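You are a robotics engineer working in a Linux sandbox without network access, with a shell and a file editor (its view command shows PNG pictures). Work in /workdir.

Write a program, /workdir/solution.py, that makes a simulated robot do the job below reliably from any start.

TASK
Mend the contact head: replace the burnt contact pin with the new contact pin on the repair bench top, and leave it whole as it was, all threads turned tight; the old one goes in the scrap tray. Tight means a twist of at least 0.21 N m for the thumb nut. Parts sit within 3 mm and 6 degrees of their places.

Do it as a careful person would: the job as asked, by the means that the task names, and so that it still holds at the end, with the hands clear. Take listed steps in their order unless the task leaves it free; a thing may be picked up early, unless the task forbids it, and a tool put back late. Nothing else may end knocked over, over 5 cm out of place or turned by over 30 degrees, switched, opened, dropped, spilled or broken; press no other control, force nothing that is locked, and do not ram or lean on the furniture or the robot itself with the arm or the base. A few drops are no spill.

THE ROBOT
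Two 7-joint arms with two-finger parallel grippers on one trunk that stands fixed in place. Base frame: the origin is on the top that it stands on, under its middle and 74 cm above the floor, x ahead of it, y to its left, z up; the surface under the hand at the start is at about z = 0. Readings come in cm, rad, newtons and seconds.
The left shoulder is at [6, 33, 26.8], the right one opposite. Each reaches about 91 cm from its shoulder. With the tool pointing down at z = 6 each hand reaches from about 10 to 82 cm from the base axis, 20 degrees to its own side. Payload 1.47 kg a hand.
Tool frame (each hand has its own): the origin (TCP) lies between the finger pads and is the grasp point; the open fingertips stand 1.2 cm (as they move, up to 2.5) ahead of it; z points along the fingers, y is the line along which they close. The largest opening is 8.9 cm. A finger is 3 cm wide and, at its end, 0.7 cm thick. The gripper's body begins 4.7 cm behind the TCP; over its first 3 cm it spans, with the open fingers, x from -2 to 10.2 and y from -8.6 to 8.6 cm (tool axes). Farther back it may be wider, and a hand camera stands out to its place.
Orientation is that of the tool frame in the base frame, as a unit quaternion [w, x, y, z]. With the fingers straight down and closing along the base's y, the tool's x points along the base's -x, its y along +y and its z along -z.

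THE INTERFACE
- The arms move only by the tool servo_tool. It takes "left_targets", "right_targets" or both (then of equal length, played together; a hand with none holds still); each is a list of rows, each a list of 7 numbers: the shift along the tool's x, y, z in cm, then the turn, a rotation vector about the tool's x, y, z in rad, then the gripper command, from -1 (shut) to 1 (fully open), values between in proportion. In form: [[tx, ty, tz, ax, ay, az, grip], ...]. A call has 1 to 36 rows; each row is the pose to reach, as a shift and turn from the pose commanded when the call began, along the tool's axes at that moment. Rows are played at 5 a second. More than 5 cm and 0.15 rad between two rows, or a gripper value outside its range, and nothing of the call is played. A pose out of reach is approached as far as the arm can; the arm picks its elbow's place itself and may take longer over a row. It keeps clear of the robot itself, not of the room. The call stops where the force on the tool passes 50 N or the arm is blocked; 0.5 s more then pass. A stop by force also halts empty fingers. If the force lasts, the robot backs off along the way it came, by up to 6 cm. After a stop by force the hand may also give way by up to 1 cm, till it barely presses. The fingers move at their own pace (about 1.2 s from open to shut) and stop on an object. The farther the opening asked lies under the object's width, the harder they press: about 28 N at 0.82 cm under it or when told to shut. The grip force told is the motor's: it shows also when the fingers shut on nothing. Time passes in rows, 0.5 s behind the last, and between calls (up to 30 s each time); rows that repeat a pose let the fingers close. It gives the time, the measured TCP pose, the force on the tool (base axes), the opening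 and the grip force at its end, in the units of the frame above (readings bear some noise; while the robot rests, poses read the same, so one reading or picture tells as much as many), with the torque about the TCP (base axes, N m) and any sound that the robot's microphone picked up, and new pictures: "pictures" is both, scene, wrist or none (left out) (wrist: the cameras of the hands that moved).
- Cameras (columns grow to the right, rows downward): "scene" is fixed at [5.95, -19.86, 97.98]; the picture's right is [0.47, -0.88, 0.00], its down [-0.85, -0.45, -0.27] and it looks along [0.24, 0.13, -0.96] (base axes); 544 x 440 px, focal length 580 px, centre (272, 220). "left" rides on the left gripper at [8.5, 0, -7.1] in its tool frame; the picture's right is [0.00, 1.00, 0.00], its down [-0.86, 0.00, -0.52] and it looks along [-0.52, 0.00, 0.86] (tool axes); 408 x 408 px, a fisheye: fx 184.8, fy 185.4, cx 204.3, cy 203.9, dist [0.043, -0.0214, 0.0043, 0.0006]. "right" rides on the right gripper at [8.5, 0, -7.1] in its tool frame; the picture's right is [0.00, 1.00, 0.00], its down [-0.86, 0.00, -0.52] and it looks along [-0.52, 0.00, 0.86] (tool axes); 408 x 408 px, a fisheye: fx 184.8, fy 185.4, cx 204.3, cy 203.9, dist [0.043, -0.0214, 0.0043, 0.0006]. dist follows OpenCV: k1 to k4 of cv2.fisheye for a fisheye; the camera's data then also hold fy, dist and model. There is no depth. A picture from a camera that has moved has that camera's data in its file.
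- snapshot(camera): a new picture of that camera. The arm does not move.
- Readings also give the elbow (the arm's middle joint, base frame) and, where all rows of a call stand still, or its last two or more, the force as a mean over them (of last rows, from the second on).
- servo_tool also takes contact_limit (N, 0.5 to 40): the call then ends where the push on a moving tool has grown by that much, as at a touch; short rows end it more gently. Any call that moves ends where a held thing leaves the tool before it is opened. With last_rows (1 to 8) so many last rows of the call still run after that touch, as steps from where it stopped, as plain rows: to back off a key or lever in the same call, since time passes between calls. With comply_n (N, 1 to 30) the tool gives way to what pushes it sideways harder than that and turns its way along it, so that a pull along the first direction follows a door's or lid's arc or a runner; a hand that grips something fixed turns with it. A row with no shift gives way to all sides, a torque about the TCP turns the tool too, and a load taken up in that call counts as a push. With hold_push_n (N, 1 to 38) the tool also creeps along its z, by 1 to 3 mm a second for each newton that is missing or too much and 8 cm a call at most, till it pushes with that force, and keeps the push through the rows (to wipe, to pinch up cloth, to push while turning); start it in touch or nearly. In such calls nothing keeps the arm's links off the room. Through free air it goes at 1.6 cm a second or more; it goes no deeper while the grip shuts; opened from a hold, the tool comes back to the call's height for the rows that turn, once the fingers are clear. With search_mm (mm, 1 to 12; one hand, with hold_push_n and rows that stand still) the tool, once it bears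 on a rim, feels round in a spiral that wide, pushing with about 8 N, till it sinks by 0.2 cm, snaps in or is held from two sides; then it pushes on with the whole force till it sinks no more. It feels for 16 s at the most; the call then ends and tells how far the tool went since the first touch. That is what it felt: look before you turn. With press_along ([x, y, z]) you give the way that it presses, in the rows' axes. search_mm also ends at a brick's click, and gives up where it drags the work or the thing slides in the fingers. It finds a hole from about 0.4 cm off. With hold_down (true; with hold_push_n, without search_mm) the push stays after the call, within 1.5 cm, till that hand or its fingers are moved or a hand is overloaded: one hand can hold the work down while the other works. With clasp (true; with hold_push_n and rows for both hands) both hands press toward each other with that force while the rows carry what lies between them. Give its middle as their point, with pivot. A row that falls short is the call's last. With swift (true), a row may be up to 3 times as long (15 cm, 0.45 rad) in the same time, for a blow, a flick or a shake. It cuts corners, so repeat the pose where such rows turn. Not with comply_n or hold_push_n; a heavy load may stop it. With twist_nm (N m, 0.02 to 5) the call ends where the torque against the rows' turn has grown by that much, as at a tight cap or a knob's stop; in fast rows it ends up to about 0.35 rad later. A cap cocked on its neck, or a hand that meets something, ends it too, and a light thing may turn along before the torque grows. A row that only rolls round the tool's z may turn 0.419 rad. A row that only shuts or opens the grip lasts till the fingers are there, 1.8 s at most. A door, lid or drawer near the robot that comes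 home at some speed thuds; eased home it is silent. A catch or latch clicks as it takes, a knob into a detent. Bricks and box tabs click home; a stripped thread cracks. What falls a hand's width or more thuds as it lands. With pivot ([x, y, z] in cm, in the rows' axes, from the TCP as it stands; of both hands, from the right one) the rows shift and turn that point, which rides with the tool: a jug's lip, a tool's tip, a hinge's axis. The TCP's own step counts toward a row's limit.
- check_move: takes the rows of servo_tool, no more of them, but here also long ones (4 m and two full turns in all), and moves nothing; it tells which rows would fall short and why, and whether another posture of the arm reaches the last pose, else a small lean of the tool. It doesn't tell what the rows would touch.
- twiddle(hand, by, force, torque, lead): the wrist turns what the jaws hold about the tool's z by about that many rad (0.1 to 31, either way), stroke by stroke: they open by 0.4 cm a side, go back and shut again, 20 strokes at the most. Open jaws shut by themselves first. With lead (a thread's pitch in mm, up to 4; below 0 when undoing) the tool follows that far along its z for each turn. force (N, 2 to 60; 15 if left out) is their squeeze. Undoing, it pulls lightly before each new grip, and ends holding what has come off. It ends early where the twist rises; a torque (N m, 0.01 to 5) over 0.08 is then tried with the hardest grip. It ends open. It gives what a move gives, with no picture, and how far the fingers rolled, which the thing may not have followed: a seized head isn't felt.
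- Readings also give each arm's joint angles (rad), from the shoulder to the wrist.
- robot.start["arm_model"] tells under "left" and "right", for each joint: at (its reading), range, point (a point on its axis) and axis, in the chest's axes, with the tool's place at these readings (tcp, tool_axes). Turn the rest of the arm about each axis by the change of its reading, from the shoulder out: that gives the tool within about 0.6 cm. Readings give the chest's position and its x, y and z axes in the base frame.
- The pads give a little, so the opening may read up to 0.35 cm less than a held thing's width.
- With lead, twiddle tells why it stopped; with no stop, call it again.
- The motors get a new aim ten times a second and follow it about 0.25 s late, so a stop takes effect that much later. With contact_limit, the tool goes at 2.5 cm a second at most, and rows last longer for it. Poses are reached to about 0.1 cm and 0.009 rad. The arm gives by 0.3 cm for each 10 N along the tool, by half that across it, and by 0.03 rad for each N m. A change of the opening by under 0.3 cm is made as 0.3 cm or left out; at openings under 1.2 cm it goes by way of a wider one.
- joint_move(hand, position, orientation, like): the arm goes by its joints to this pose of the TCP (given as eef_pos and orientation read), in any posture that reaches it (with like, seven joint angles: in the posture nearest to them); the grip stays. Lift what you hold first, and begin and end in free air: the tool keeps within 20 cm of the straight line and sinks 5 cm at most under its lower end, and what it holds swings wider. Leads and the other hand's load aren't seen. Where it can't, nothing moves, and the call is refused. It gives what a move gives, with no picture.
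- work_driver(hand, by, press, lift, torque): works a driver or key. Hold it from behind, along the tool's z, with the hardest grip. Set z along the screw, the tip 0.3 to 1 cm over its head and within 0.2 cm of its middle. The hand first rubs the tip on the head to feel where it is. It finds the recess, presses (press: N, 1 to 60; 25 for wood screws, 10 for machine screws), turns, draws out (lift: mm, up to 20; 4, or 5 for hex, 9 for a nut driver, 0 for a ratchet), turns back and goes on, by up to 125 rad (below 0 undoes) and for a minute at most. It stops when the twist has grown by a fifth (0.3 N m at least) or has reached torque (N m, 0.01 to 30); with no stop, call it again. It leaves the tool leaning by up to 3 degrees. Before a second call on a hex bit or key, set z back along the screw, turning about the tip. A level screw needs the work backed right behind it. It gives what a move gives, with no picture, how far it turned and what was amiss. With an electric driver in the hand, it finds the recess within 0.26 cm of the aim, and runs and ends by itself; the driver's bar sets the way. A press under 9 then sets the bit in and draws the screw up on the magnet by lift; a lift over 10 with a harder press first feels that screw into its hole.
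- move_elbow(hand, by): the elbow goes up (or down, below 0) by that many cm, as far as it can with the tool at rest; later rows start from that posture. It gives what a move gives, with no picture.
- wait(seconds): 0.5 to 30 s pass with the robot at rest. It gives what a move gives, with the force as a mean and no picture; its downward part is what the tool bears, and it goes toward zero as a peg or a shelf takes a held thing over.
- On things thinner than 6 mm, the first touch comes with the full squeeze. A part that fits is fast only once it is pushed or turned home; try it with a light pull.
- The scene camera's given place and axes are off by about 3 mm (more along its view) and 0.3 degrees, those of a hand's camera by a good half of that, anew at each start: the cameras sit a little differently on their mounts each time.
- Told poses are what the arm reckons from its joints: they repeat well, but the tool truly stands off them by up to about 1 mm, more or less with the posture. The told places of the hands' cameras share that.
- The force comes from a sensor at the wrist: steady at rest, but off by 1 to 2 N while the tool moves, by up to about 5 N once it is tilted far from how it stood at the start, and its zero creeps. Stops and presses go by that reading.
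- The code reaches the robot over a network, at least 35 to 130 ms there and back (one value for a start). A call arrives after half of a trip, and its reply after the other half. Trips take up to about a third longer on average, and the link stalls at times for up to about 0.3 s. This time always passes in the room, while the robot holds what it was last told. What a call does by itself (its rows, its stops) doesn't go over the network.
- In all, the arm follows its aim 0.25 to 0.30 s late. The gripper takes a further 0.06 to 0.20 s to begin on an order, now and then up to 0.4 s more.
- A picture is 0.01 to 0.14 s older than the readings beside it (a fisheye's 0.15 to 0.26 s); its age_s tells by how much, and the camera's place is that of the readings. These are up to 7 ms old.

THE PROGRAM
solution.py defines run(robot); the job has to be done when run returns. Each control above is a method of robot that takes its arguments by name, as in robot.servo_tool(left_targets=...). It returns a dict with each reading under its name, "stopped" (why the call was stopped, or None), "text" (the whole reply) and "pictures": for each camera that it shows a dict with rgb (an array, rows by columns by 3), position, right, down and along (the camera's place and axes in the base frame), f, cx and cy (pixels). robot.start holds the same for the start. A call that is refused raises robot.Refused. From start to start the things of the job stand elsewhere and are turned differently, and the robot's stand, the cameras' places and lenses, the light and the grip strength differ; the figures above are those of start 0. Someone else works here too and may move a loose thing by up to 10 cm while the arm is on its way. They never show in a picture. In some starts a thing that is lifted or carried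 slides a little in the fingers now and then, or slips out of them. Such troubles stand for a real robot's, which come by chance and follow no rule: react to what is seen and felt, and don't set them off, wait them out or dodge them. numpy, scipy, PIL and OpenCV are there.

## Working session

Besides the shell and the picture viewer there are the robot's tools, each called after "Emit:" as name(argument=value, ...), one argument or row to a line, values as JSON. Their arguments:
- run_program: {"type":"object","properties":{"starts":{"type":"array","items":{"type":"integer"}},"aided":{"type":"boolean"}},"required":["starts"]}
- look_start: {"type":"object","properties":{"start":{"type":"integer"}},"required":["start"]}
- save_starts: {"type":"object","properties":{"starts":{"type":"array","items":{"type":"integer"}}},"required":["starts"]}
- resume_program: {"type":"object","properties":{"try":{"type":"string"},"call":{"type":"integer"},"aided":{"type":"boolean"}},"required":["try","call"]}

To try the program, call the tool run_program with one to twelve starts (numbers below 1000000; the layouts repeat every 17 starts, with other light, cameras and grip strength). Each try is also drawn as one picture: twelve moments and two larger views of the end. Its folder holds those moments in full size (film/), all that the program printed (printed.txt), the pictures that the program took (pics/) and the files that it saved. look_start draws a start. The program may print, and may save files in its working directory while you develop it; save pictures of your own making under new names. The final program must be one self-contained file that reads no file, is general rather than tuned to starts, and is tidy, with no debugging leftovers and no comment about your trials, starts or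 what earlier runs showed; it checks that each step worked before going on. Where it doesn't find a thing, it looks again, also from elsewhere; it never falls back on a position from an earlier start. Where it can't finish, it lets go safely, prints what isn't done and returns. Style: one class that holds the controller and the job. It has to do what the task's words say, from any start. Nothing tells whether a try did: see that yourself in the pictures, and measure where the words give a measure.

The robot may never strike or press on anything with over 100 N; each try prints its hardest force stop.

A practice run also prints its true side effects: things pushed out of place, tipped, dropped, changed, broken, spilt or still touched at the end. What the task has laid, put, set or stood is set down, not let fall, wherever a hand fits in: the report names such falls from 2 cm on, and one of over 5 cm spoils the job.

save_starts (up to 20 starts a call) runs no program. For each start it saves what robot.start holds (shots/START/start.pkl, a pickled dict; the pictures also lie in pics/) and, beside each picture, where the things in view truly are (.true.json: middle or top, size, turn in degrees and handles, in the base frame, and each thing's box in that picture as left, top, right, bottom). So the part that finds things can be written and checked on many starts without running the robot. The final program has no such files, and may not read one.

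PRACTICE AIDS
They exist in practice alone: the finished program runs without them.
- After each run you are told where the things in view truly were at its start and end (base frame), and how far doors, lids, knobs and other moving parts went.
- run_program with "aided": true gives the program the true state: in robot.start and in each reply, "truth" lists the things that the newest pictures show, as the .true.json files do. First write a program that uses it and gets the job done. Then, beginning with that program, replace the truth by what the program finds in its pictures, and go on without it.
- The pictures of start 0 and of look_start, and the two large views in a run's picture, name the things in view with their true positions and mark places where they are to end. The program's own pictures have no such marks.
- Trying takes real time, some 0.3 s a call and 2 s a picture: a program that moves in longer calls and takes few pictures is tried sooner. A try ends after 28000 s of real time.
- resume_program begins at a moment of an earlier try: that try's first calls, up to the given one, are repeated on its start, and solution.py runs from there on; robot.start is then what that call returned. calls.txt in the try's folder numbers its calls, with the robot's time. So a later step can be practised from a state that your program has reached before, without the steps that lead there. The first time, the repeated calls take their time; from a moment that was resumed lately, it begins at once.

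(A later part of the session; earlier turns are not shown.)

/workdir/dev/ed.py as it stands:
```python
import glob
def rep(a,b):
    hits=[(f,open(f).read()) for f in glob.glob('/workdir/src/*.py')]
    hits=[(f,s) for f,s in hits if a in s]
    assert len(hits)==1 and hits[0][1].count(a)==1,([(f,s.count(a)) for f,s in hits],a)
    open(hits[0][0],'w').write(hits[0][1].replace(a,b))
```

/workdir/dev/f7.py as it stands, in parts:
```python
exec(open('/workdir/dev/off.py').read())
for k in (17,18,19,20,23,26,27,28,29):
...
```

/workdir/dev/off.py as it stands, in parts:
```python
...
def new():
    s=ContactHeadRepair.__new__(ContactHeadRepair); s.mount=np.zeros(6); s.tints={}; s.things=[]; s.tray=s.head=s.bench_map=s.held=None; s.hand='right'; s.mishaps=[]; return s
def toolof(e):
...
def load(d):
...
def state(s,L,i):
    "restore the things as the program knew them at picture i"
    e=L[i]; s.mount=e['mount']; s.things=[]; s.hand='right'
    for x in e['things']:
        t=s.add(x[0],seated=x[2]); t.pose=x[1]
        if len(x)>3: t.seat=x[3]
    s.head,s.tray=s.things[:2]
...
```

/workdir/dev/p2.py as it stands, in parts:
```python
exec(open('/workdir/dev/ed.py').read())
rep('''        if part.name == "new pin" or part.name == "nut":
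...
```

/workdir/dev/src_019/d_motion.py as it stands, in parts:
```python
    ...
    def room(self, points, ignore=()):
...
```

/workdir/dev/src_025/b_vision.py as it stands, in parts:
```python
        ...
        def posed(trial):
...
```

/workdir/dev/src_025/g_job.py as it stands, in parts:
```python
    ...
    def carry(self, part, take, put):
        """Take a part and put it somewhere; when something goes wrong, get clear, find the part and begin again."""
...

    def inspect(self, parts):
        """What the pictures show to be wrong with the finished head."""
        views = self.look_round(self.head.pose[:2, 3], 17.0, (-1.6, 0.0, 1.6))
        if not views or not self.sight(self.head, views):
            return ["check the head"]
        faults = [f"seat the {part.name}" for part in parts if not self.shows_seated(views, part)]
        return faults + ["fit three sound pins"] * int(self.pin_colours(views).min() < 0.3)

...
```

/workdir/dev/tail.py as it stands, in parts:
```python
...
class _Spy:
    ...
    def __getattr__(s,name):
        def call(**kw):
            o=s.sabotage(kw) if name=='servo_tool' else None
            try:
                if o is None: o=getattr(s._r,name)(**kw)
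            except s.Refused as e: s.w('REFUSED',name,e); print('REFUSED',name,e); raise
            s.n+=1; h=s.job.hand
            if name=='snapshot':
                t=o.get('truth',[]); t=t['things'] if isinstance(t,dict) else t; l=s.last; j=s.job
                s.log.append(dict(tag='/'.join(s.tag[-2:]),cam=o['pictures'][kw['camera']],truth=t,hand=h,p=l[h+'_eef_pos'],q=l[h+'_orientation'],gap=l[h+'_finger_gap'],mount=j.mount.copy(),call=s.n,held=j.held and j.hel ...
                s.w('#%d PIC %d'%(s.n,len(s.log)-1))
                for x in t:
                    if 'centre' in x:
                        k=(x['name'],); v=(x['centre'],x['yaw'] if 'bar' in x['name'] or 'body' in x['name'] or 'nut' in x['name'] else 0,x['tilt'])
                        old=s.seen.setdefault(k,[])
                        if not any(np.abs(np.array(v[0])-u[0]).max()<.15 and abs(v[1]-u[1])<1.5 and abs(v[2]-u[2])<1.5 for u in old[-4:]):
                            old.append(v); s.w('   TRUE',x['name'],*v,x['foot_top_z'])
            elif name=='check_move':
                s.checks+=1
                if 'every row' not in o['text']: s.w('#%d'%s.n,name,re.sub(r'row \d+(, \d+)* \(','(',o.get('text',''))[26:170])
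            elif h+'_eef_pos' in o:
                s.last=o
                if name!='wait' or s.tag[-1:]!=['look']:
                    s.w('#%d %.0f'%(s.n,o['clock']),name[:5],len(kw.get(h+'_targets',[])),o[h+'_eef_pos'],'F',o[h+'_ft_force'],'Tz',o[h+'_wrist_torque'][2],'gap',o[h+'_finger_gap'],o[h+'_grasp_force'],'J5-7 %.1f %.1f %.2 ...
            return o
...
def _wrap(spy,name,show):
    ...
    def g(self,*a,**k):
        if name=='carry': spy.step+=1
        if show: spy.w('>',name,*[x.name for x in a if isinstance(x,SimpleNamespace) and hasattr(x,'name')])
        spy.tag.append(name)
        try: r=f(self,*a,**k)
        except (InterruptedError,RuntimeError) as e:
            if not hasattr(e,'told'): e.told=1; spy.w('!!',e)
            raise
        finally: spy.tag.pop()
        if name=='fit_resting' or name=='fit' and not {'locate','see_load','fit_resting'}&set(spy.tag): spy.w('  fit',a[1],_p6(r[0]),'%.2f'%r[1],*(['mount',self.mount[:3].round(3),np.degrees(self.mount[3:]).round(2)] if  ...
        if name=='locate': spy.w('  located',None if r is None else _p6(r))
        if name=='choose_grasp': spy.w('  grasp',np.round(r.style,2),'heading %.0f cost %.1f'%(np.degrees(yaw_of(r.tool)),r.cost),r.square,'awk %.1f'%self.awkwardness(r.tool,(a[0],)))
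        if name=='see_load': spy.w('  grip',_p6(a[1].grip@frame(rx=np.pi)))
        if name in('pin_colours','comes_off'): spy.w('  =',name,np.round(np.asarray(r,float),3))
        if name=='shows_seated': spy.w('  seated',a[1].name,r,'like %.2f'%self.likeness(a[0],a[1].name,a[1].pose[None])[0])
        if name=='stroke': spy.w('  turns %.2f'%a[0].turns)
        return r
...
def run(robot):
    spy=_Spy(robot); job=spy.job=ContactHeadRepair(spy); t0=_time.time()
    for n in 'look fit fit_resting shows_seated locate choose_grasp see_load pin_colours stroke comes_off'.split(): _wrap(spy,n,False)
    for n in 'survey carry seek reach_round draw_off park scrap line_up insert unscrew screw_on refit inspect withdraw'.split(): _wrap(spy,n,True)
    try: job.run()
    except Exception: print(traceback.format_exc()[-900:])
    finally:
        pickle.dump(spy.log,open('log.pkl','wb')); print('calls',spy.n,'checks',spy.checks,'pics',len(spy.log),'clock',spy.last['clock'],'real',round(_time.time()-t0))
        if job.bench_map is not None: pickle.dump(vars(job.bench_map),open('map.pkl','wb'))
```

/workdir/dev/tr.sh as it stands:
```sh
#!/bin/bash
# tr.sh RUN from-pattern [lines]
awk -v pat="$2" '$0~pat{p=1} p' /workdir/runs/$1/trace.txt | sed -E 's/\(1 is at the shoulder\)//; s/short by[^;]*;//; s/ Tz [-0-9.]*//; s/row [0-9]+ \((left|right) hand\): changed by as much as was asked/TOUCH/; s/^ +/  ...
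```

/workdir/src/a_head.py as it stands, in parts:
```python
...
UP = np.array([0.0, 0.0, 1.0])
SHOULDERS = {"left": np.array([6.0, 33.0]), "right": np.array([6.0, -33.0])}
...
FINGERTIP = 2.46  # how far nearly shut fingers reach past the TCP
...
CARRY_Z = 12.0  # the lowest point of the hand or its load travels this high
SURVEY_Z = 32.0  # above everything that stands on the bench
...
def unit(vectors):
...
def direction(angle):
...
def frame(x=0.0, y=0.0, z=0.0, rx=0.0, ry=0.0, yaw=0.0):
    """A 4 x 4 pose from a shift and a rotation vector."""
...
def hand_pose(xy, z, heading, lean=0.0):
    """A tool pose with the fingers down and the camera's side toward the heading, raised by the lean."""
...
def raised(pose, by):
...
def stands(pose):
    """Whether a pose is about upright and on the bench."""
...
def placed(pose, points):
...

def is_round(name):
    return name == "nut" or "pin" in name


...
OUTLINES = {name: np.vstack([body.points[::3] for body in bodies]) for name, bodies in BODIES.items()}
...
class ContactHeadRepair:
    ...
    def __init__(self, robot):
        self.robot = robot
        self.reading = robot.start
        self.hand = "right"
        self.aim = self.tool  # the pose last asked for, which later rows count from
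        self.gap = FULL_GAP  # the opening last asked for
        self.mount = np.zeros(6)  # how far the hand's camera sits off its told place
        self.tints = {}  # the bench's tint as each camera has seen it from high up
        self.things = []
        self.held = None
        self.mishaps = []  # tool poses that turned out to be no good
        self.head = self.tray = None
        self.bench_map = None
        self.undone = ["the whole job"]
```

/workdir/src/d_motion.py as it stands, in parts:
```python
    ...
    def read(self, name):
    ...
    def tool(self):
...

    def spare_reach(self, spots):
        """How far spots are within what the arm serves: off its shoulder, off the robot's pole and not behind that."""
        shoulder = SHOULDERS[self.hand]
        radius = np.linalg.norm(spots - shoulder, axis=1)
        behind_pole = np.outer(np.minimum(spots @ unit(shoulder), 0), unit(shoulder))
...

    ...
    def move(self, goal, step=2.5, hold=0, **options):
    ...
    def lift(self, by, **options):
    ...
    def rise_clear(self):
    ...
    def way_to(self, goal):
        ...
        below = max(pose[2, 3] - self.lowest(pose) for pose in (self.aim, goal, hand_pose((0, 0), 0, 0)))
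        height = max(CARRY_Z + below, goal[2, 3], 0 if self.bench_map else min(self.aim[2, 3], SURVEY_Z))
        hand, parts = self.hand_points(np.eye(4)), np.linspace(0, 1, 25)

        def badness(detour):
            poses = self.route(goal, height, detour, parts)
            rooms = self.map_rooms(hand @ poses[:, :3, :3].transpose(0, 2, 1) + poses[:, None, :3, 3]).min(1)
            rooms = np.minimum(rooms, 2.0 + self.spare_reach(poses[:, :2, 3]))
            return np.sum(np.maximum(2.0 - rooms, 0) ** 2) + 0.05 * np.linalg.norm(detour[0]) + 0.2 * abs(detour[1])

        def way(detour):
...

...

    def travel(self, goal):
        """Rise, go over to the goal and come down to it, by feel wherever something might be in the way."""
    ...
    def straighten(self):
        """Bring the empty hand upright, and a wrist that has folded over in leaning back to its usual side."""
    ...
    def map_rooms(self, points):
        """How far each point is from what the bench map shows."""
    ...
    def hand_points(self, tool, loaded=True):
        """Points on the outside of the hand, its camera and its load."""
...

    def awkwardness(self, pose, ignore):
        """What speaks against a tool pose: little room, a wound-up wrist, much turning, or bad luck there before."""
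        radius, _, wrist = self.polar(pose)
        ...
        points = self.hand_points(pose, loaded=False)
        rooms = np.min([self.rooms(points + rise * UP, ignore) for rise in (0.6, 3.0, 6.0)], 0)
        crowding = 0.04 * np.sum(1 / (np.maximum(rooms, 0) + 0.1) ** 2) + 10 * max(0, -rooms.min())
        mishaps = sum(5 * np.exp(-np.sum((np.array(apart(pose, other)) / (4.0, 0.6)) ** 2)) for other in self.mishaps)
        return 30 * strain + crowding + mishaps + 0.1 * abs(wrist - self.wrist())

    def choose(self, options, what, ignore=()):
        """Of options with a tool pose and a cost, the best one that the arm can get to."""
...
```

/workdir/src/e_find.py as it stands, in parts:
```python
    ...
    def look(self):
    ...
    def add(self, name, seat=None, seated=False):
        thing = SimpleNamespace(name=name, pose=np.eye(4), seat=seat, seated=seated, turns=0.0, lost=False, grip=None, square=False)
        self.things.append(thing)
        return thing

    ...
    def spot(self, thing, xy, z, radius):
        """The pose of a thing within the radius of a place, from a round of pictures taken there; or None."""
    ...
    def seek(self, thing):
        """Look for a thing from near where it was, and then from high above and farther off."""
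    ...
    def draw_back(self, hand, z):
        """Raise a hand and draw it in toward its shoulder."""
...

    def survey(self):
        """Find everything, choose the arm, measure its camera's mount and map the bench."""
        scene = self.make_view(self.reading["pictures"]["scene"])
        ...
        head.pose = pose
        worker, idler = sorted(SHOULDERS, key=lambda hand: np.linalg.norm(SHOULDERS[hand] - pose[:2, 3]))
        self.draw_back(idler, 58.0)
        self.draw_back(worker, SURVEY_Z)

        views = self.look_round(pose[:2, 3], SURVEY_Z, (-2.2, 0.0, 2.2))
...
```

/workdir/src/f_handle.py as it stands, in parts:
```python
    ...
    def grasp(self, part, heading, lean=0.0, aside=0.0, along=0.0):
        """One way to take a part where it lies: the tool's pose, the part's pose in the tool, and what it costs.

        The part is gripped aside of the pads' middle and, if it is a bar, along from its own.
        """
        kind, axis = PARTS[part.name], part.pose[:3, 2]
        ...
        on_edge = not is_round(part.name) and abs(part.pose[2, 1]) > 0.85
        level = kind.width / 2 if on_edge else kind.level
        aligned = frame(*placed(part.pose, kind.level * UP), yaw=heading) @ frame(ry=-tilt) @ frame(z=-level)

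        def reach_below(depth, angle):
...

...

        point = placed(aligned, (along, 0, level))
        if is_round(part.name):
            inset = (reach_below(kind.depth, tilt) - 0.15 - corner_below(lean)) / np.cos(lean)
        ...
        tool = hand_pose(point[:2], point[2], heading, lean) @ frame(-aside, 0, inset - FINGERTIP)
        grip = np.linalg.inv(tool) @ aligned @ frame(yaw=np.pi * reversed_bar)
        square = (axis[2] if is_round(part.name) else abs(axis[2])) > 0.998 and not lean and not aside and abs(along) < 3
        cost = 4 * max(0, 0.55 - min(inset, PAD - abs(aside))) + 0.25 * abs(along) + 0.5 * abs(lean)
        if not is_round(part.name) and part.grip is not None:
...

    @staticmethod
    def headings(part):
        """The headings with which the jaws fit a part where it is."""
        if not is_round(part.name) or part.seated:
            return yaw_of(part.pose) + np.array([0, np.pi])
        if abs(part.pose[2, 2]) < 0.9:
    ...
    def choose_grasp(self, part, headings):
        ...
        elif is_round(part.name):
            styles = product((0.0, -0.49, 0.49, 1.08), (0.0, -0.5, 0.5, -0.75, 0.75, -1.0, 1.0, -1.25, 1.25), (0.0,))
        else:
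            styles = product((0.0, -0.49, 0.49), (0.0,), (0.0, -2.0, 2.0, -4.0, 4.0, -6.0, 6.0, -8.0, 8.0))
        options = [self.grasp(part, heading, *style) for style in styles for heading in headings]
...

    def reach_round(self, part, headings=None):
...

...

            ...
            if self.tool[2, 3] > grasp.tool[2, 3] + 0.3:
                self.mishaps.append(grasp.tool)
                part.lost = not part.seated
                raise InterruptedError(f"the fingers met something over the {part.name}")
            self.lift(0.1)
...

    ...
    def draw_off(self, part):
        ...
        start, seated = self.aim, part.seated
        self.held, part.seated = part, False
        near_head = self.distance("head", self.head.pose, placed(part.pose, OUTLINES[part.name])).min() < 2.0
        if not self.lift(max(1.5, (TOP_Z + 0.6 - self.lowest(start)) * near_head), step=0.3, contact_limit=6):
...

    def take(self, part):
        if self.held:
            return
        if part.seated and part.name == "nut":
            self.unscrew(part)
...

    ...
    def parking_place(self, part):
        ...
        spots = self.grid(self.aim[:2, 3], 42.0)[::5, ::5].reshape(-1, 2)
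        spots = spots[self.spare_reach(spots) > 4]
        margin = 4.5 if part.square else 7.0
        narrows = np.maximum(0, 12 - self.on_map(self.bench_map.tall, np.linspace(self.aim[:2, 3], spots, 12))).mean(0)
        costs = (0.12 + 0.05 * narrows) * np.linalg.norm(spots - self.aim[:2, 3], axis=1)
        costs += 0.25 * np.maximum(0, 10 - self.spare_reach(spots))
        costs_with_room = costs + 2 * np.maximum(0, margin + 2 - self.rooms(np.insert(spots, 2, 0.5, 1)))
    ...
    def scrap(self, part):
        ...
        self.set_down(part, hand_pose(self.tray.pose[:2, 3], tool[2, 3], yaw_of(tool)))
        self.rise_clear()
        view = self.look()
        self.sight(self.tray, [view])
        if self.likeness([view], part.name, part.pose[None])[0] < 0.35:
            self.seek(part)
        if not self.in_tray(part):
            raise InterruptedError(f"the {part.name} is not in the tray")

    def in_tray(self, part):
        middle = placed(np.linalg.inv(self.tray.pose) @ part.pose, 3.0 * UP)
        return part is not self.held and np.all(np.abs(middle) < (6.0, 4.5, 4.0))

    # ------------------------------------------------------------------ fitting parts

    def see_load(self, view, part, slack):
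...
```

```bash
cd /workdir && cat > dev/grasps.py <<'E'
import sys,glob,re
for d in sorted(glob.glob('/workdir/runs/%s_start*'%sys.argv[1]),key=lambda d:int(d.split('start')[1])):
    T=open(d+'/trace.txt').read().split('\n'); out=[]; cur=None
    for i,l in enumerate(T):
        l=l.strip()
        if l.startswith('> reach_round'): nm=l[14:19]
        m=re.match(r'grasp \[(.*)\] heading \S+ cost (\S+) (\S+) awk (\S+)',l)
        if m: cur=None if m[3]=='True' and float(m[4])<5 else '%s(%s|c%s a%s)'%(nm,','.join(m[1].split()),m[2],m[4]); cur and out.append(cur)
        if l.startswith('!!') and cur: out.append('!'+l.split()[-4 if 'slipped' not in l else -5][:7]); cur=None
    if out: print(d.split('start')[1],*out)
E
python3 dev/grasps.py 026; python3 dev/grasps.py 027; dev/tr.sh 027_start14 "INJECTED" 600 "fit \|PIC\|checks\| servo 1 " | grep -B6 -A1 "!! something" | cut -c1-130 | head -24
```

```text
2 nut(0.,0.,0.|c0.0 a22.6) burnt(0.,0.75,0.|c1.5 a1.2)
3 nut(0.,0.,0.|c0.0 a22.6) nut(0.,-1.25,0.|c2.7 a5.1)
4 nut(1.08,-1.,0.|c9.1 a0.3) nut(0.,0.75,0.|c5.4 a0.1) !slipped nut(1.08,-1.,0.|c9.1 a0.3) nut(0.49,0.,0.|c3.9 a0.3) !is nut(0.49,0.,0.|c3.9 a1.8) !is nut(0.,0.75,0.|c5.4 a1.5)
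5 nut(1.08,-1.,0.|c9.1 a0.6) !somethi nut(0.,-0.75,0.|c9.4 a0.5) !lies guide(0.,0.,6.|c3.8 a1.2) nut(1.08,-1.,0.|c9.1 a0.4) !slipped nut(1.08,-1.,0.|c9.1 a0.6) nut(0.,-0.75,0.|c3.1 a0.4)
6 nut(0.,0.,0.|c0.0 a22.6) new p(1.08,-1.,0.|c2.9 a0.9) guide(0.49,0.,-6.|c4.7 a1.2) !over guide(-0.49,0.,-8.|c5.2 a1.8) guide(-0.49,0.,-8.|c5.2 a1.8) guide(-0.49,0.,-8.|c5.2 a2.0) !stay guide(-0.49,0.,-8.|c5.2 a1.9) guide(-0.49,0.,-8.|c5.2 a1.7) guide(0.49,0.,-4.|c4.2 a3.8) !stay guide(-0.49,0.,-8.|c5.2 a1.4) guide(-0.49,0.,-8.|c5.2 a1.7) guide(-0.49,0.,-8.|c5.2 a1.7) !stay guide(-0.49,0.,-8.|c5.2 a1.7) guide(-0.49,0.,-8.|c5.2 a1.6) guide(-0.49,0.,-8.|c5.2 a2.0) guide(-0.49,0.,-8.|c5.2 a1.7) guide(-0.49,0.,-8.|c5.2 a1.7) !stay guide(-0.49,0.,-8.|c5.2 a1.7) guide(-0.49,0.,-8.|c5.2 a1.7) guide(-0.49,0.,-8.|c5.2 a1.3) guide(-0.49,0.,-8.|c5.2 a1.4) guide(0.49,0.,0.|c3.2 a2.5) guide(0.49,0.,0.|c3.2 a3.1) !over
7 guide(0.,0.,-2.|c2.3 a0.6)
8 nut(0.,0.,0.|c0.0 a22.5) clamp(0.,0.,6.|c4.2 a0.4)
9 new p(-0.49,1.,0.|c2.5 a1.1) !under
11 new p(-0.49,1.,0.|c2.5 a1.0)
15 nut(0.,-0.75,0.|c1.5 a1.0)
16 nut(1.08,-1.,0.|c9.1 a0.2) nut(0.49,0.,0.|c3.9 a0.3)
1 burnt(-0.49,1.,0.|c2.5 a11.8) !slipped burnt(0.,-0.75,0.|c1.5 a0.3) new p(-0.49,1.,0.|c2.3 a2.1) !slipped new p(-0.49,1.,0.|c2.5 a0.4) nut(0.,-0.75,0.|c1.5 a0.8)
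12 nut(1.08,-1.,0.|c9.1 a1.7) !somethi nut(-0.49,0.75,0.|c10.1 a0.8) clamp(0.,0.,-8.|c4.7 a0.2) nut(1.08,-1.,0.|c9.1 a0.4) nut(-0.49,-0.75,0.|c2.8 a0.1)
13 nut(0.,0.,0.|c0.0 a22.7) burnt(0.,-1.,0.|c1.7 a20.3) !over burnt(0.,1.,0.|c1.7 a20.3) !over burnt(0.49,-1.,0.|c2.5 a23.6) !over burnt(0.,-1.,0.|c1.7 a25.1) !over burnt(0.,1.,0.|c1.7 a27.6) !over burnt(0.,-1.,0.|c1.7 a30.1) !over burnt(0.49,-1.,0.|c2.5 a31.1) !over
14 guide(0.,0.,0.|c1.9 a1.2) guide(0.,0.,8.|c4.3 a1.6) new p(1.08,-1.,0.|c9.6 a4.3) !is new p(1.08,-1.,0.|c9.6 a6.3) !is new p(1.08,-1.,0.|c9.6 a9.6) !is new p(-0.49,1.,0.|c8.7 a11.3) !slipped new p(1.08,-1.,0.|c3.3 a50.5)
21 new p(0.49,-1.,0.|c4.7 a0.5) new p(-0.49,1.,0.|c2.5 a0.3) guide(0.49,0.,0.|c2.1 a0.6) clamp(0.,0.,0.|c2.4 a0.4)
22 nut(1.08,-1.,0.|c9.1 a0.4) nut(-0.49,-0.75,0.|c2.8 a0.2)
25 nut(0.,0.,0.|c0.0 a22.5) burnt(0.,-0.75,0.|c1.5 a0.6)
32 nut(1.08,-1.,0.|c9.1 a0.2) !slipped nut(1.08,-1.,0.|c9.1 a0.5) clamp(0.,0.,0.|c2.3 a0.5) nut(-0.49,-0.75,0.|c2.8 a0.7) !slipped
33 new p(-0.49,1.,0.|c2.5 a0.6)
36 nut(0.,0.,0.|c0.0 a22.6) new p(0.,0.75,0.|c5.8 a1.6) new p(0.,0.75,0.|c3.4 a0.2) new p(-0.49,1.,0.|c2.5 a1.3) !slipped new p(-0.49,1.,0.|c2.5 a0.7) !slipped nut(1.08,-0.5,0.|c8.0 a22.9) nut(-0.49,-0.75,0.|c2.8 a0.7)
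 TRUE burnt contact pin [19.2, 4.9, 3.5] 0 0 [0.4, 6.6]
> carry new pin
 > reach_round new pin
 grasp [ 1.08 -1.    0.  ] heading 47 cost 9.6 False awk 4.3
 #304 524 servo 21 [40.97, -2.4, 14.43] F [-0.1, -0.9, -0.1] gap 2.81 0.1 J5-7 -0.3 -1.1 0.22 
 #308 531 servo 19 [41.33, -2.41, 7.02] F [-0.1, -0.9, -0.3] gap 2.81 0.1 J5-7 -0.2 -1.4 0.30  row 19 (right hand): the arm was bl
 !! something is in the way
 #309 532 servo 3 [41.33, -2.41, 7.03] F [-0.1, -0.9, 0.0] gap 2.81 0.1 J5-7 -0.2 -1.4 0.30  ('the right wrist leant on something,
 #310 533 servo 3 [41.29, -2.36, 14.37] F [-0.3, -1.0, -0.3] gap 2.81 0.0 J5-7 -0.3 -1.1 0.22  ('the right wrist leant on somethin
 > reach_round new pin
 #312 536 servo 9 [41.34, -2.39, 14.8] F [-0.1, -1.0, -0.3] gap 2.81 0.2 J5-7 0.2 0.9 -0.27  ('hardest press of base, trunk or arm
 grasp [ 1.08 -1.    0.  ] heading 47 cost 9.6 False awk 6.3
 #315 551 servo 29 [40.92, -2.32, 14.5] F [-0.3, -1.0, -0.1] gap 2.81 0.0 J5-7 -0.3 -1.1 0.23  ('hardest press of base, trunk or a
 #319 558 servo 19 [40.76, -2.82, 8.05] F [-0.1, -1.0, -0.1] gap 2.81 0.0 J5-7 -0.2 -1.4 0.28  row 19 (right hand): the arm was bl
 !! something is in the way
 #320 559 servo 3 [40.77, -2.81, 8.05] F [-0.3, -1.0, 0.0] gap 2.81 0.1 J5-7 -0.2 -1.4 0.28  ('hardest press of base, trunk or arm
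 #321 561 servo 3 [40.67, -2.91, 14.36] F [0.0, -1.0, -0.2] gap 2.81 0.1 J5-7 -0.3 -1.1 0.21  ('hardest press of base, trunk or ar
 > reach_round new pin
 #323 564 servo 9 [40.69, -2.77, 14.94] F [0.0, -1.4, -0.2] gap 2.81 0.0 J5-7 0.2 0.9 -0.23  ('hardest press of base, trunk or arm
 grasp [ 1.08 -1.    0.  ] heading 47 cost 9.6 False awk 9.6
 #326 578 servo 29 [41.02, -2.33, 14.49] F [-0.3, -1.3, 0.0] gap 2.81 0.0 J5-7 -0.3 -1.1 0.22  ('hardest press of base, trunk or a
 #330 585 servo 19 [41.3, -2.32, 7.11] F [-0.2, -1.5, -0.1] gap 2.81 0.1 J5-7 -0.2 -1.4 0.28  row 19 (right hand): the arm was blo
 !! something is in the way
 #331 586 servo 3 [41.3, -2.32, 7.12] F [-0.3, -1.5, -0.1] gap 2.81 0.1 J5-7 -0.2 -1.4 0.28  ('the right wrist leant on something,
```

```bash
cd /workdir && grep -h "leant\|hardest\|blocked" runs/02[67]_start*/trace.txt | sed -E 's/.*J5-7 \S+ \S+ \S+//' | sort | uniq -c | sort -rn | head -8 | cut -c1-420; grep -l "leant" runs/*/trace.txt; dev/tr.sh 027_start14 "INJECTED" 600 "fit \|checks\| servo 1 " | grep -B22 "#304" | grep "TRUE\|PIC\|located" | cut -c1-130;  dev/tr.sh 027_start14 "#304" 5; python3 - <<'E'
import pickle,glob
f=sorted(glob.glob('/workdir/shots/*/start.pkl'))[0]
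s=pickle.load(open(f,'rb')); 
for j in s['arm_model']['right']['joints'] if 'joints' in s['arm_model']['right'] else s['arm_model']['right'].items(): print(j)
print({k:v for k,v in s['arm_model']['right'].items() if k!='joints'})
E
```

```text
    212   ('hardest press of base, trunk or arm so far', '72 N') ('stops so far', 3)
      6   ('hardest press of base, trunk or arm so far', '72 N') ('stops so far', 2)
      4   ('hardest press of base, trunk or arm so far', '50 N') ('stops so far', 1)
      3   row 3 (right hand): changed by as much as was asked ('hardest press of base, trunk or arm so far', '72 N') ('stops so far', 3)
      3   row 12 (right hand): changed by as much as was asked ('hardest press of base, trunk or arm so far', '72 N') ('stops so far', 3)
      2   row 24 (right hand): changed by as much as was asked ('hardest press of base, trunk or arm so far', '72 N') ('stops so far', 3)
      2   ('the right wrist leant on something, up to 10 N', '') ('hardest press of base, trunk or arm so far', '72 N') ('stops so far', 3)
      2   ('the right wrist leant on something, up to 10 N', '') ('hardest press of base, trunk or arm so far', '50 N') ('stops so far', 1)
runs/027_start14/trace.txt
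 #281 PIC 30
 #292 PIC 31
 TRUE burnt contact pin [19.1, 4.8, 15.6] 0 0 [12.5, 18.7]
 #295 PIC 32
 TRUE burnt contact pin [19.2, 4.8, 8.5] 0 0 [5.4, 11.6]
 #301 PIC 33
 TRUE burnt contact pin [19.2, 4.9, 3.5] 0 0 [0.4, 6.6]
 #304 524 servo 21 [40.97, -2.4, 14.43] F [-0.1, -0.9, -0.1] gap 2.81 0.1 J5-7 -0.3 -1.1 0.22 
 #305 525 servo 1 [41.08, -2.49, 14.41] F [-0.4, -0.9, -0.2] gap 2.81 0.2 J5-7 -0.3 -1.1 0.22 
 #307 PIC 34
 fit new pin [38.96 -4.55 1.04|yaw -133.1 tilt 94.3] 0.95
 #308 531 servo 19 [41.33, -2.41, 7.02] F [-0.1, -0.9, -0.3] gap 2.81 0.1 J5-7 -0.2 -1.4 0.30  row 19 (right hand): the arm was blocked (hand on something outside) ('the 
('at', [-1.16029, -0.35936, 0.75695, 2.09178, 0.25168, 1.32418, 2.64295])
('range', [[-3.05433, 3.05433], [-2.02458, 2.05949], [-3.05433, 3.05433], [-0.05236, 3.15905], [-3.05433, 3.05433], [-1.65806, 3.10669], [-3.05433, 3.05433]])
('point', [[6.0, -33.0, 0.0], [6.0, -33.0, 0.0], [1.89, -23.55, 27.43], [6.62, -25.39, 28.77], [38.32, -40.47, 27.69], [38.32, -40.47, 27.69], [44.99, -44.1, 17.99]])
('axis', [[0.0, 0.0, 1.0], [0.917, 0.399, 0.0], [-0.1403, 0.3225, 0.9361], [0.4101, 0.8795, -0.2415], [0.8515, -0.4641, -0.2442], [0.4786, 0.878, 0.0], [0.0, 0.0, -1.0]])
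('slides', [False, False, False, False, False, False, False])
('tcp', [44.99, -44.1, 3.01])
('tool_axes', [[-1.0, 0.0004, 0.0], [0.0004, 1.0, 0.0], [0.0, 0.0, -1.0]])
{'at': [-1.16029, -0.35936, 0.75695, 2.09178, 0.25168, 1.32418, 2.64295], 'range': [[-3.05433, 3.05433], [-2.02458, 2.05949], [-3.05433, 3.05433], [-0.05236, 3.15905], [-3.05433, 3.05433], [-1.65806, 3.10669], [-3.05433, 3.05433]], 'point': [[6.0, -33.0, 0.0], [6.0, -33.0, 0.0], [1.89, -23.55, 27.43], [6.62, -25.39, 28.77], [38.32, -40.47, 27.69], [38.32, -40.47, 27.69], [44.99, -44.1, 17.99]], 'axis': [[0.0, 0.0, 1.0], [0.917, 0.399, 0.0], [-0.1403, 0.3225, 0.9361], [0.4101, 0.8795, -0.2415], [0.8515, -0.4641, -0.2442], [0.4786, 0.878, 0.0], [0.0, 0.0, -1.0]], 'slides': [False, False, False, False, False, False, False], 'tcp': [44.99, -44.1, 3.01], 'tool_axes': [[-1.0, 0.0004, 0.0], [0.0004, 1.0, 0.0], [0.0, 0.0, -1.0]]}
```

```bash
cd /workdir && dev/tr.sh 027_start12 "INJECTED" 600 "checks\| servo 1 " | grep -B14 -A1 "!! the fingers" | cut -c1-130 | head -24; dev/tr.sh 027_start36 "INJECTED DROP nut" 600 "checks\| servo 1 " | grep -A12 "0.5   0.  \]" | cut -c1-130; dev/tr.sh 027_start24 "#571" 600 "checks\| servo 1 " | grep "TRUE\|located\|!!" | cut -c1-130;
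```

```text
 #129 PIC 14
 #132 182 servo 14 [37.24, -18.65, 16.98] F [-0.2, 0.4, 0.0] gap 4.55 0.0 J5-7 0.0 0.9 -2.36 
 #135 PIC 15
 fit new pin [38.75 -24.26 0.01|yaw -1.8 tilt 0.0] 0.89
 located [44.17 -17.91 1.47|yaw -176.4 tilt 180.0]
 > reach_round nut
 grasp [ 1.08 -1.    0.  ] heading 68 cost 9.1 False awk 1.7
 #138 205 servo 26 [43.63, -19.27, 14.42] F [-0.1, 0.6, 0.2] gap 4.55 0.0 J5-7 1.5 1.0 -2.50 
 #141 PIC 16
 fit nut [44.13 -17.95 1.47|yaw -176.2 tilt 180.0] 0.96
 #142 212 servo 19 [43.62, -19.23, 5.27] F [-0.3, 0.3, 2.5] gap 4.55 0.0 J5-7 1.7 1.1 -2.82 
 #144 PIC 17
 fit nut [44.15 -17.97 1.48|yaw -176.5 tilt 180.0] 0.96
 #146 215 servo 4 [43.74, -19.33, 5.24] F [-0.2, 0.6, 3.8] gap 4.55 0.2 J5-7 1.8 1.1 -2.82  TOUCH
 !! the fingers met something over the nut
 #147 216 servo 3 [43.64, -19.32, 5.27] F [-0.1, 0.5, 4.8] gap 4.55 0.1 J5-7 1.7 1.1 -2.82 
 grasp [ 1.08 -0.5   0.  ] heading 73 cost 8.0 False awk 22.9
 #701 1031 servo 20 [40.49, 12.87, 14.51] F [-1.7, 3.9, 0.5] gap 4.52 0.0 J5-7 -0.5 1.4 2.40 
 #704 PIC 89
 fit nut [40.59 13.36 1.48|yaw 72.3 tilt 90.0] 0.89
 #705 1037 servo 16 [40.53, 12.91, 6.7] F [-1.4, 3.5, 0.9] gap 4.52 0.1 J5-7 -0.5 1.3 2.45 
 #707 PIC 90
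 fit nut [40.62 13.37 1.47|yaw 72.6 tilt 90.0] 1.00
 #709 1041 servo 7 [40.58, 13.09, 3.2] F [-1.2, 3.4, 0.7] gap 4.52 0.0 J5-7 -0.4 1.2 2.48 
 #710 1042 servo 3 [40.56, 13.12, 2.62] F [-1.4, 3.3, 0.8] gap 4.52 0.2 J5-7 -0.4 1.2 2.48 
 #711 1044 servo 3 [40.55, 13.11, 2.57] F [-1.5, 3.7, 0.8] gap 2.96 28.1 J5-7 -0.4 1.2 2.48 
 > draw_off nut
 #712 1045 servo 6 [40.55, 13.11, 4.05] F [-1.4, 3.5, 0.2] gap 2.96 27.6 J5-7 -0.4 1.2 2.47 
 > park nut
 !! the nut slipped out of the fingers
 TRUE thumb nut [17.2, -32.0, 0.8] 131.0 180 [0.0, 1.5]
 located [17.15 -32.13 1.50|yaw -51.6 tilt 180.0]
 located [17.16 -32.14 1.51|yaw -135.8 tilt 180.0]
 !! the arm cannot get to the nut
```

```bash
cd /workdir && cp -r src dev/src_027 && cat > /tmp/e.py <<'E'
exec(open('/workdir/dev/ed.py').read())
# --- wrist and sparse points
rep('''        rooms = np.min([self.rooms(points + rise * UP, ignore) for rise in (0.6, 3.0, 6.0)], 0)
        crowding = 0.04 * np.sum(1 / (np.maximum(rooms, 0) + 0.1) ** 2) + 10 * max(0, -rooms.min())
''','''        rooms = np.min([self.rooms(points + rise * UP, ignore) for rise in (0.6, 3.0, 6.0)], 0)
        rooms -= 0.8 * ((pose[:3, 3] - points) @ pose[:3, 2] > 5)
        crowding = 0.04 * np.sum(1 / (np.maximum(rooms, 0) + 0.1) ** 2) + 10 * max(0, -rooms.min())
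        crowding += 30 * max(0, 1.0 - self.wrist_room(pose))
''')
rep('''    def awkwardness(self, pose, ignore):
''','''    def wrist_room(self, tool):
        """How far things are from the bulge of the wrist, which stands off toward the shoulder and feels no touch."""
        inward = np.r_[SHOULDERS[self.hand] - tool[:2, 3], 0] @ tool[:3, :2]
        middles = placed(tool, [(*offset * unit(inward), -24.7) for offset in (0.0, 7.6)])
        return min(self.rooms(middles).min(), middles[:, 2].min()) - 6.0

    def awkwardness(self, pose, ignore):
''')
# --- stay high over what is tall
rep('''        height = max(CARRY_Z + below, goal[2, 3], 0 if self.bench_map else min(self.aim[2, 3], SURVEY_Z))
''','''        height = max(CARRY_Z + below, goal[2, 3])
        if not self.bench_map or self.map_rooms(self.hand_points(raised(self.aim, height - self.aim[2, 3]))).min() < 1.0:
            height = max(height, min(self.aim[2, 3], SURVEY_Z))
''')
# --- two arms
rep('''        self.hand = "right"
''','''        self.hand = self.worker = "right"  # the hand that moves now, and the one that does the job
''')
rep('''        self.mount = np.zeros(6)  # how far the hand's camera sits off its told place
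''','''        self.mounts = {hand: np.zeros(6) for hand in SHOULDERS}  # how far their cameras sit off their told places
''')
import re,glob
for f in glob.glob('/workdir/src/*.py'):
    s=open(f).read(); s=re.sub(r'self\.mount\b','self.mounts[self.hand]',s); open(f,'w').write(s)
rep('''        return posed(values), float(np.mean((np.abs(error) < (0.8 if self.mounts[self.hand].any() else 1.8)) * (trust > 0.25)))
''','''        tolerance = 0.8 if self.mounts[self.hand].any() else 1.8
        return posed(values), float(np.mean((np.abs(error) < tolerance) * (trust > 0.25)))
''')
rep('''    def spare_reach(self, spots):
        """How far spots are within what the arm serves: off its shoulder, off the robot's pole and not behind that."""
        shoulder = SHOULDERS[self.hand]
''','''    @staticmethod
    def spare_reach(hand, spots):
        """How far spots are within what an arm serves: off its shoulder, off the robot's pole and not behind that."""
        shoulder = SHOULDERS[hand]
''')
rep("self.spare_reach(poses[:, :2, 3])","self.spare_reach(self.hand, poses[:, :2, 3])")
rep('''        spots = spots[self.spare_reach(spots) > 4]
''','''        spare = np.minimum(self.spare_reach(self.hand, spots), self.spare_reach(self.worker, spots))
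        spots, spare = spots[spare > 4], spare[spare > 4]
''')
rep("np.maximum(0, 10 - self.spare_reach(spots))","np.maximum(0, 10 - spare)")
rep('''    def survey(self):
''','''    def work_with(self, hand):
        """Put the other arm away and bring this one in."""
        self.draw_back(other_hand(hand), 58.0)
        self.draw_back(hand, SURVEY_Z)

    def survey(self):
''')
rep('''        worker, idler = sorted(SHOULDERS, key=lambda hand: np.linalg.norm(SHOULDERS[hand] - pose[:2, 3]))
        self.draw_back(idler, 58.0)
        self.draw_back(worker, SURVEY_Z)
''','''        self.worker = min(SHOULDERS, key=lambda hand: np.linalg.norm(SHOULDERS[hand] - pose[:2, 3]))
        self.work_with(self.worker)
''')
rep('''def is_round(name):
''','''def other_hand(hand):
    return "left" if hand == "right" else "right"


def is_round(name):
''')
rep('''                    self.rise_clear()
                    if part.lost:
                        self.seek(part)
                take(part)
                put(part)
                return
            except InterruptedError as trouble:
                print(f"{trouble}; trying again")
''','''                    self.rise_clear()
                if part.lost:
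                    self.seek(part)
                take(part)
                put(part)
                return
            except InterruptedError as trouble:
                print(f"{trouble}; trying again")
            except RuntimeError as trouble:
                if self.held or part.seated or self.hand != self.worker:
                    raise
                print(f"{trouble}; trying the other arm")
                self.fetch(part)
''')
rep('''    def inspect(self, parts):
''','''    def fetch(self, part):
        """Have the other arm find a part and set it down where the working arm gets to it."""
        self.straighten()
        self.work_with(other_hand(self.worker))
        self.look()
        part.lost = True
        self.carry(part, self.take, self.park)
        self.straighten()
        self.work_with(self.worker)

    def inspect(self, parts):
''')
# --- collar grip for lying pins
rep('''        The part is gripped aside of the pads' middle and, if it is a bar, along from its own.
''','''        The part is gripped aside of the pads' middle, and along its length from the usual place.
''')
rep('''        level = kind.width / 2 if on_edge else kind.level
        aligned = frame(*placed(part.pose, kind.level * UP), yaw=heading) @ frame(ry=-tilt) @ frame(z=-level)
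''','''        spot = np.array([0, 0, kind.level + along] if is_round(part.name) else [along, 0, kind.level])
        point, level = placed(part.pose, spot), kind.width / 2 if on_edge else spot[2]
        aligned = frame(*point, yaw=heading) @ frame(ry=-tilt) @ frame(yaw=np.pi * reversed_bar) @ frame(-spot[0], 0, -level)
''')
rep('''        point = placed(aligned, (along, 0, level))
''','')
rep('''aligned @ frame(yaw=np.pi * reversed_bar)
''','''aligned
''')
rep('''and not lean and not aside and abs(along) < 3
''','''and not lean and not aside and abs(along) < 2.2
''')
rep('''            styles = product((0.0, -0.49, 0.49, 1.08), (0.0, -0.5, 0.5, -0.75, 0.75, -1.0, 1.0, -1.25, 1.25), (0.0,))
''','''            styles = product((0.0, -0.49, 0.49, 1.08), (0.0, -0.5, 0.5, -0.75, 0.75, -1.0, 1.0, -1.25, 1.25),
                             (0.0, -2.5) if "pin" in part.name and not stands(part.pose) else (0.0,))
''')
# --- dragging
rep('''                self.mishaps.append(grasp.tool)
                part.lost = not part.seated
                raise InterruptedError(f"the fingers met''','''                self.mishaps.append(grasp.tool)
                part.lost, part.balks = not part.seated, part.balks + 1
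                raise InterruptedError(f"the fingers met''')
rep('''        thing = SimpleNamespace(name=name, pose=np.eye(4), seat=seat, seated=seated, turns=0.0, lost=False, grip=None, square=False)
''','''        thing = SimpleNamespace(name=name, pose=np.eye(4), seat=seat, seated=seated, lost=False,
                                turns=0.0, balks=0, grip=None, square=False)
''')
rep('''    def take(self, part):
        if self.held:
            return
''','''    def drag_free(self, part):
        """Press the shut fingertips lightly on a part that the jaws cannot get round, and drag it toward more room."""
        outline = placed(part.pose, OUTLINES[part.name])
        middle = outline.mean(0)
        top = outline[np.linalg.norm(outline - middle, axis=1) < 2.2, 2].max()

        def crowding(shift):
            rooms = [self.rooms(outline + 0.3 * UP + share * shift, (part,)) for share in (0.2, 0.5, 1.0)]
            return np.sum(1 / (np.maximum(rooms, 0) + 0.5))

        shift = min((np.r_[3.5 * direction(angle), 0] for angle in np.arange(12) * np.pi / 6), key=crowding)
        self.straighten()
        self.gap = 0.0
        options = [SimpleNamespace(tool=hand_pose(middle[:2] + 0.1 * shift[:2], top + FINGERTIP, heading), cost=0.0)
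                   for heading in np.arange(16) * np.pi / 8]
        self.travel(raised(self.choose(options, f"the {part.name}", (part,)).tool, 1.5))
        self.lift(-2.2, step=0.15, contact_limit=3)
        self.lift(-0.05)
        self.move(frame(*shift) @ self.aim, step=0.3, contact_limit=8)
        self.rise_clear()
        part.balks = 0
        self.seek(part)

    def take(self, part):
        if self.held:
            return
        if part.balks > 1 and not part.seated:
            self.drag_free(part)
''')
rep('''        self.held, part.seated = part, False
''','''        self.held, part.seated, part.balks = part, False, 0
''')
s=open('/workdir/dev/tail.py').read()
s=s.replace("j.mount.copy()","j.mounts[h].copy()").replace("self.mount[","self.mounts[self.hand][").replace("'survey carry","'survey fetch drag_free carry").replace("if name=='carry': spy.step+=1","if name=='carry' and 'fetch' not in spy.tag: spy.step+=1")
open('/workdir/dev/tail.py','w').write(s)
s=open('/workdir/dev/off.py').read()
s=s.replace("s.mount=np.zeros(6)","s.mounts={'right':np.zeros(6)}; s.worker='right'").replace("s.mount=e['mount']","s.mounts['right']=e['mount']")
open('/workdir/dev/off.py','w').write(s)
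E
python3 /tmp/e.py; sed -n '/def grasp/,/usable=/p' src/f_handle.py; grep -n "mounts" src/*.py | cut -c1-170
```

```text
    def grasp(self, part, heading, lean=0.0, aside=0.0, along=0.0):
        """One way to take a part where it lies: the tool's pose, the part's pose in the tool, and what it costs.

        The part is gripped aside of the pads' middle, and along its length from the usual place.
        """
        kind, axis = PARTS[part.name], part.pose[:3, 2]
        reversed_bar = not is_round(part.name) and np.cos(heading - yaw_of(part.pose)) < 0
        if is_round(part.name):
            tilt = np.arctan2(-axis[:2] @ direction(heading), axis[2])
        else:
            tilt = lean_of(part.pose) * (-1 if reversed_bar else 1)
        on_edge = not is_round(part.name) and abs(part.pose[2, 1]) > 0.85
        spot = np.array([0, 0, kind.level + along] if is_round(part.name) else [along, 0, kind.level])
        point, level = placed(part.pose, spot), kind.width / 2 if on_edge else spot[2]
        aligned = frame(*point, yaw=heading) @ frame(ry=-tilt) @ frame(yaw=np.pi * reversed_bar) @ frame(-spot[0], 0, -level)

        def reach_below(depth, angle):
            return depth * abs(np.cos(angle)) + kind.width / 2 * abs(np.sin(angle)) * is_round(part.name)

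        def corner_below(angle):
            return (PAD + np.sign(angle) * aside) * abs(np.sin(angle))

        if is_round(part.name):
            inset = (reach_below(kind.depth, tilt) - 0.15 - corner_below(lean)) / np.cos(lean)
        else:
            inset = kind.depth - 0.15 + 0.5 * abs(tilt - lean) + kind.width / 2 * abs(part.pose[2, 1]) * (not on_edge)
            inset = min(inset, (point[2] - 0.1 - corner_below(lean)) / np.cos(lean))
        tool = hand_pose(point[:2], point[2], heading, lean) @ frame(-aside, 0, inset - FINGERTIP)
        grip = np.linalg.inv(tool) @ aligned
        square = (axis[2] if is_round(part.name) else abs(axis[2])) > 0.998 and not lean and not aside and abs(along) < 2.2
        cost = 4 * max(0, 0.55 - min(inset, PAD - abs(aside))) + 0.25 * abs(along) + 0.5 * abs(lean)
        if not is_round(part.name) and part.grip is not None:
            cost += 3 * (grip[0, 0] * part.grip[0, 0] < 0)
        if part.name != "burnt pin":
            release = release_lean(grip)
            left = wrap(tilt - lean + release)
            drop = inset * np.cos(release) + corner_below(release) - reach_below(level, left)
            cost += 4 * abs(left) + 2 * max(0, drop)
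        return SimpleNamespace(tool=tool, grip=grip, cost=cost + 1.5 * (not square), square=square,
                               style=(lean, aside, along), usable=inset > 0.2)
src/a_head.py:233:        self.mounts = {hand: np.zeros(6) for hand in SHOULDERS}  # how far their cameras sit off their told places
src/b_vision.py:11:        self.correct(view, np.zeros(6) if tool is None else self.mounts[self.hand])
src/b_vision.py:167:        values = np.r_[np.zeros(6), self.mounts[self.hand]]
src/b_vision.py:198:            self.mounts[self.hand] = values[6:]
src/b_vision.py:199:        tolerance = 0.8 if self.mounts[self.hand].any() else 1.8
src/e_find.py:165:                self.mounts[self.hand] = np.zeros(6)
```

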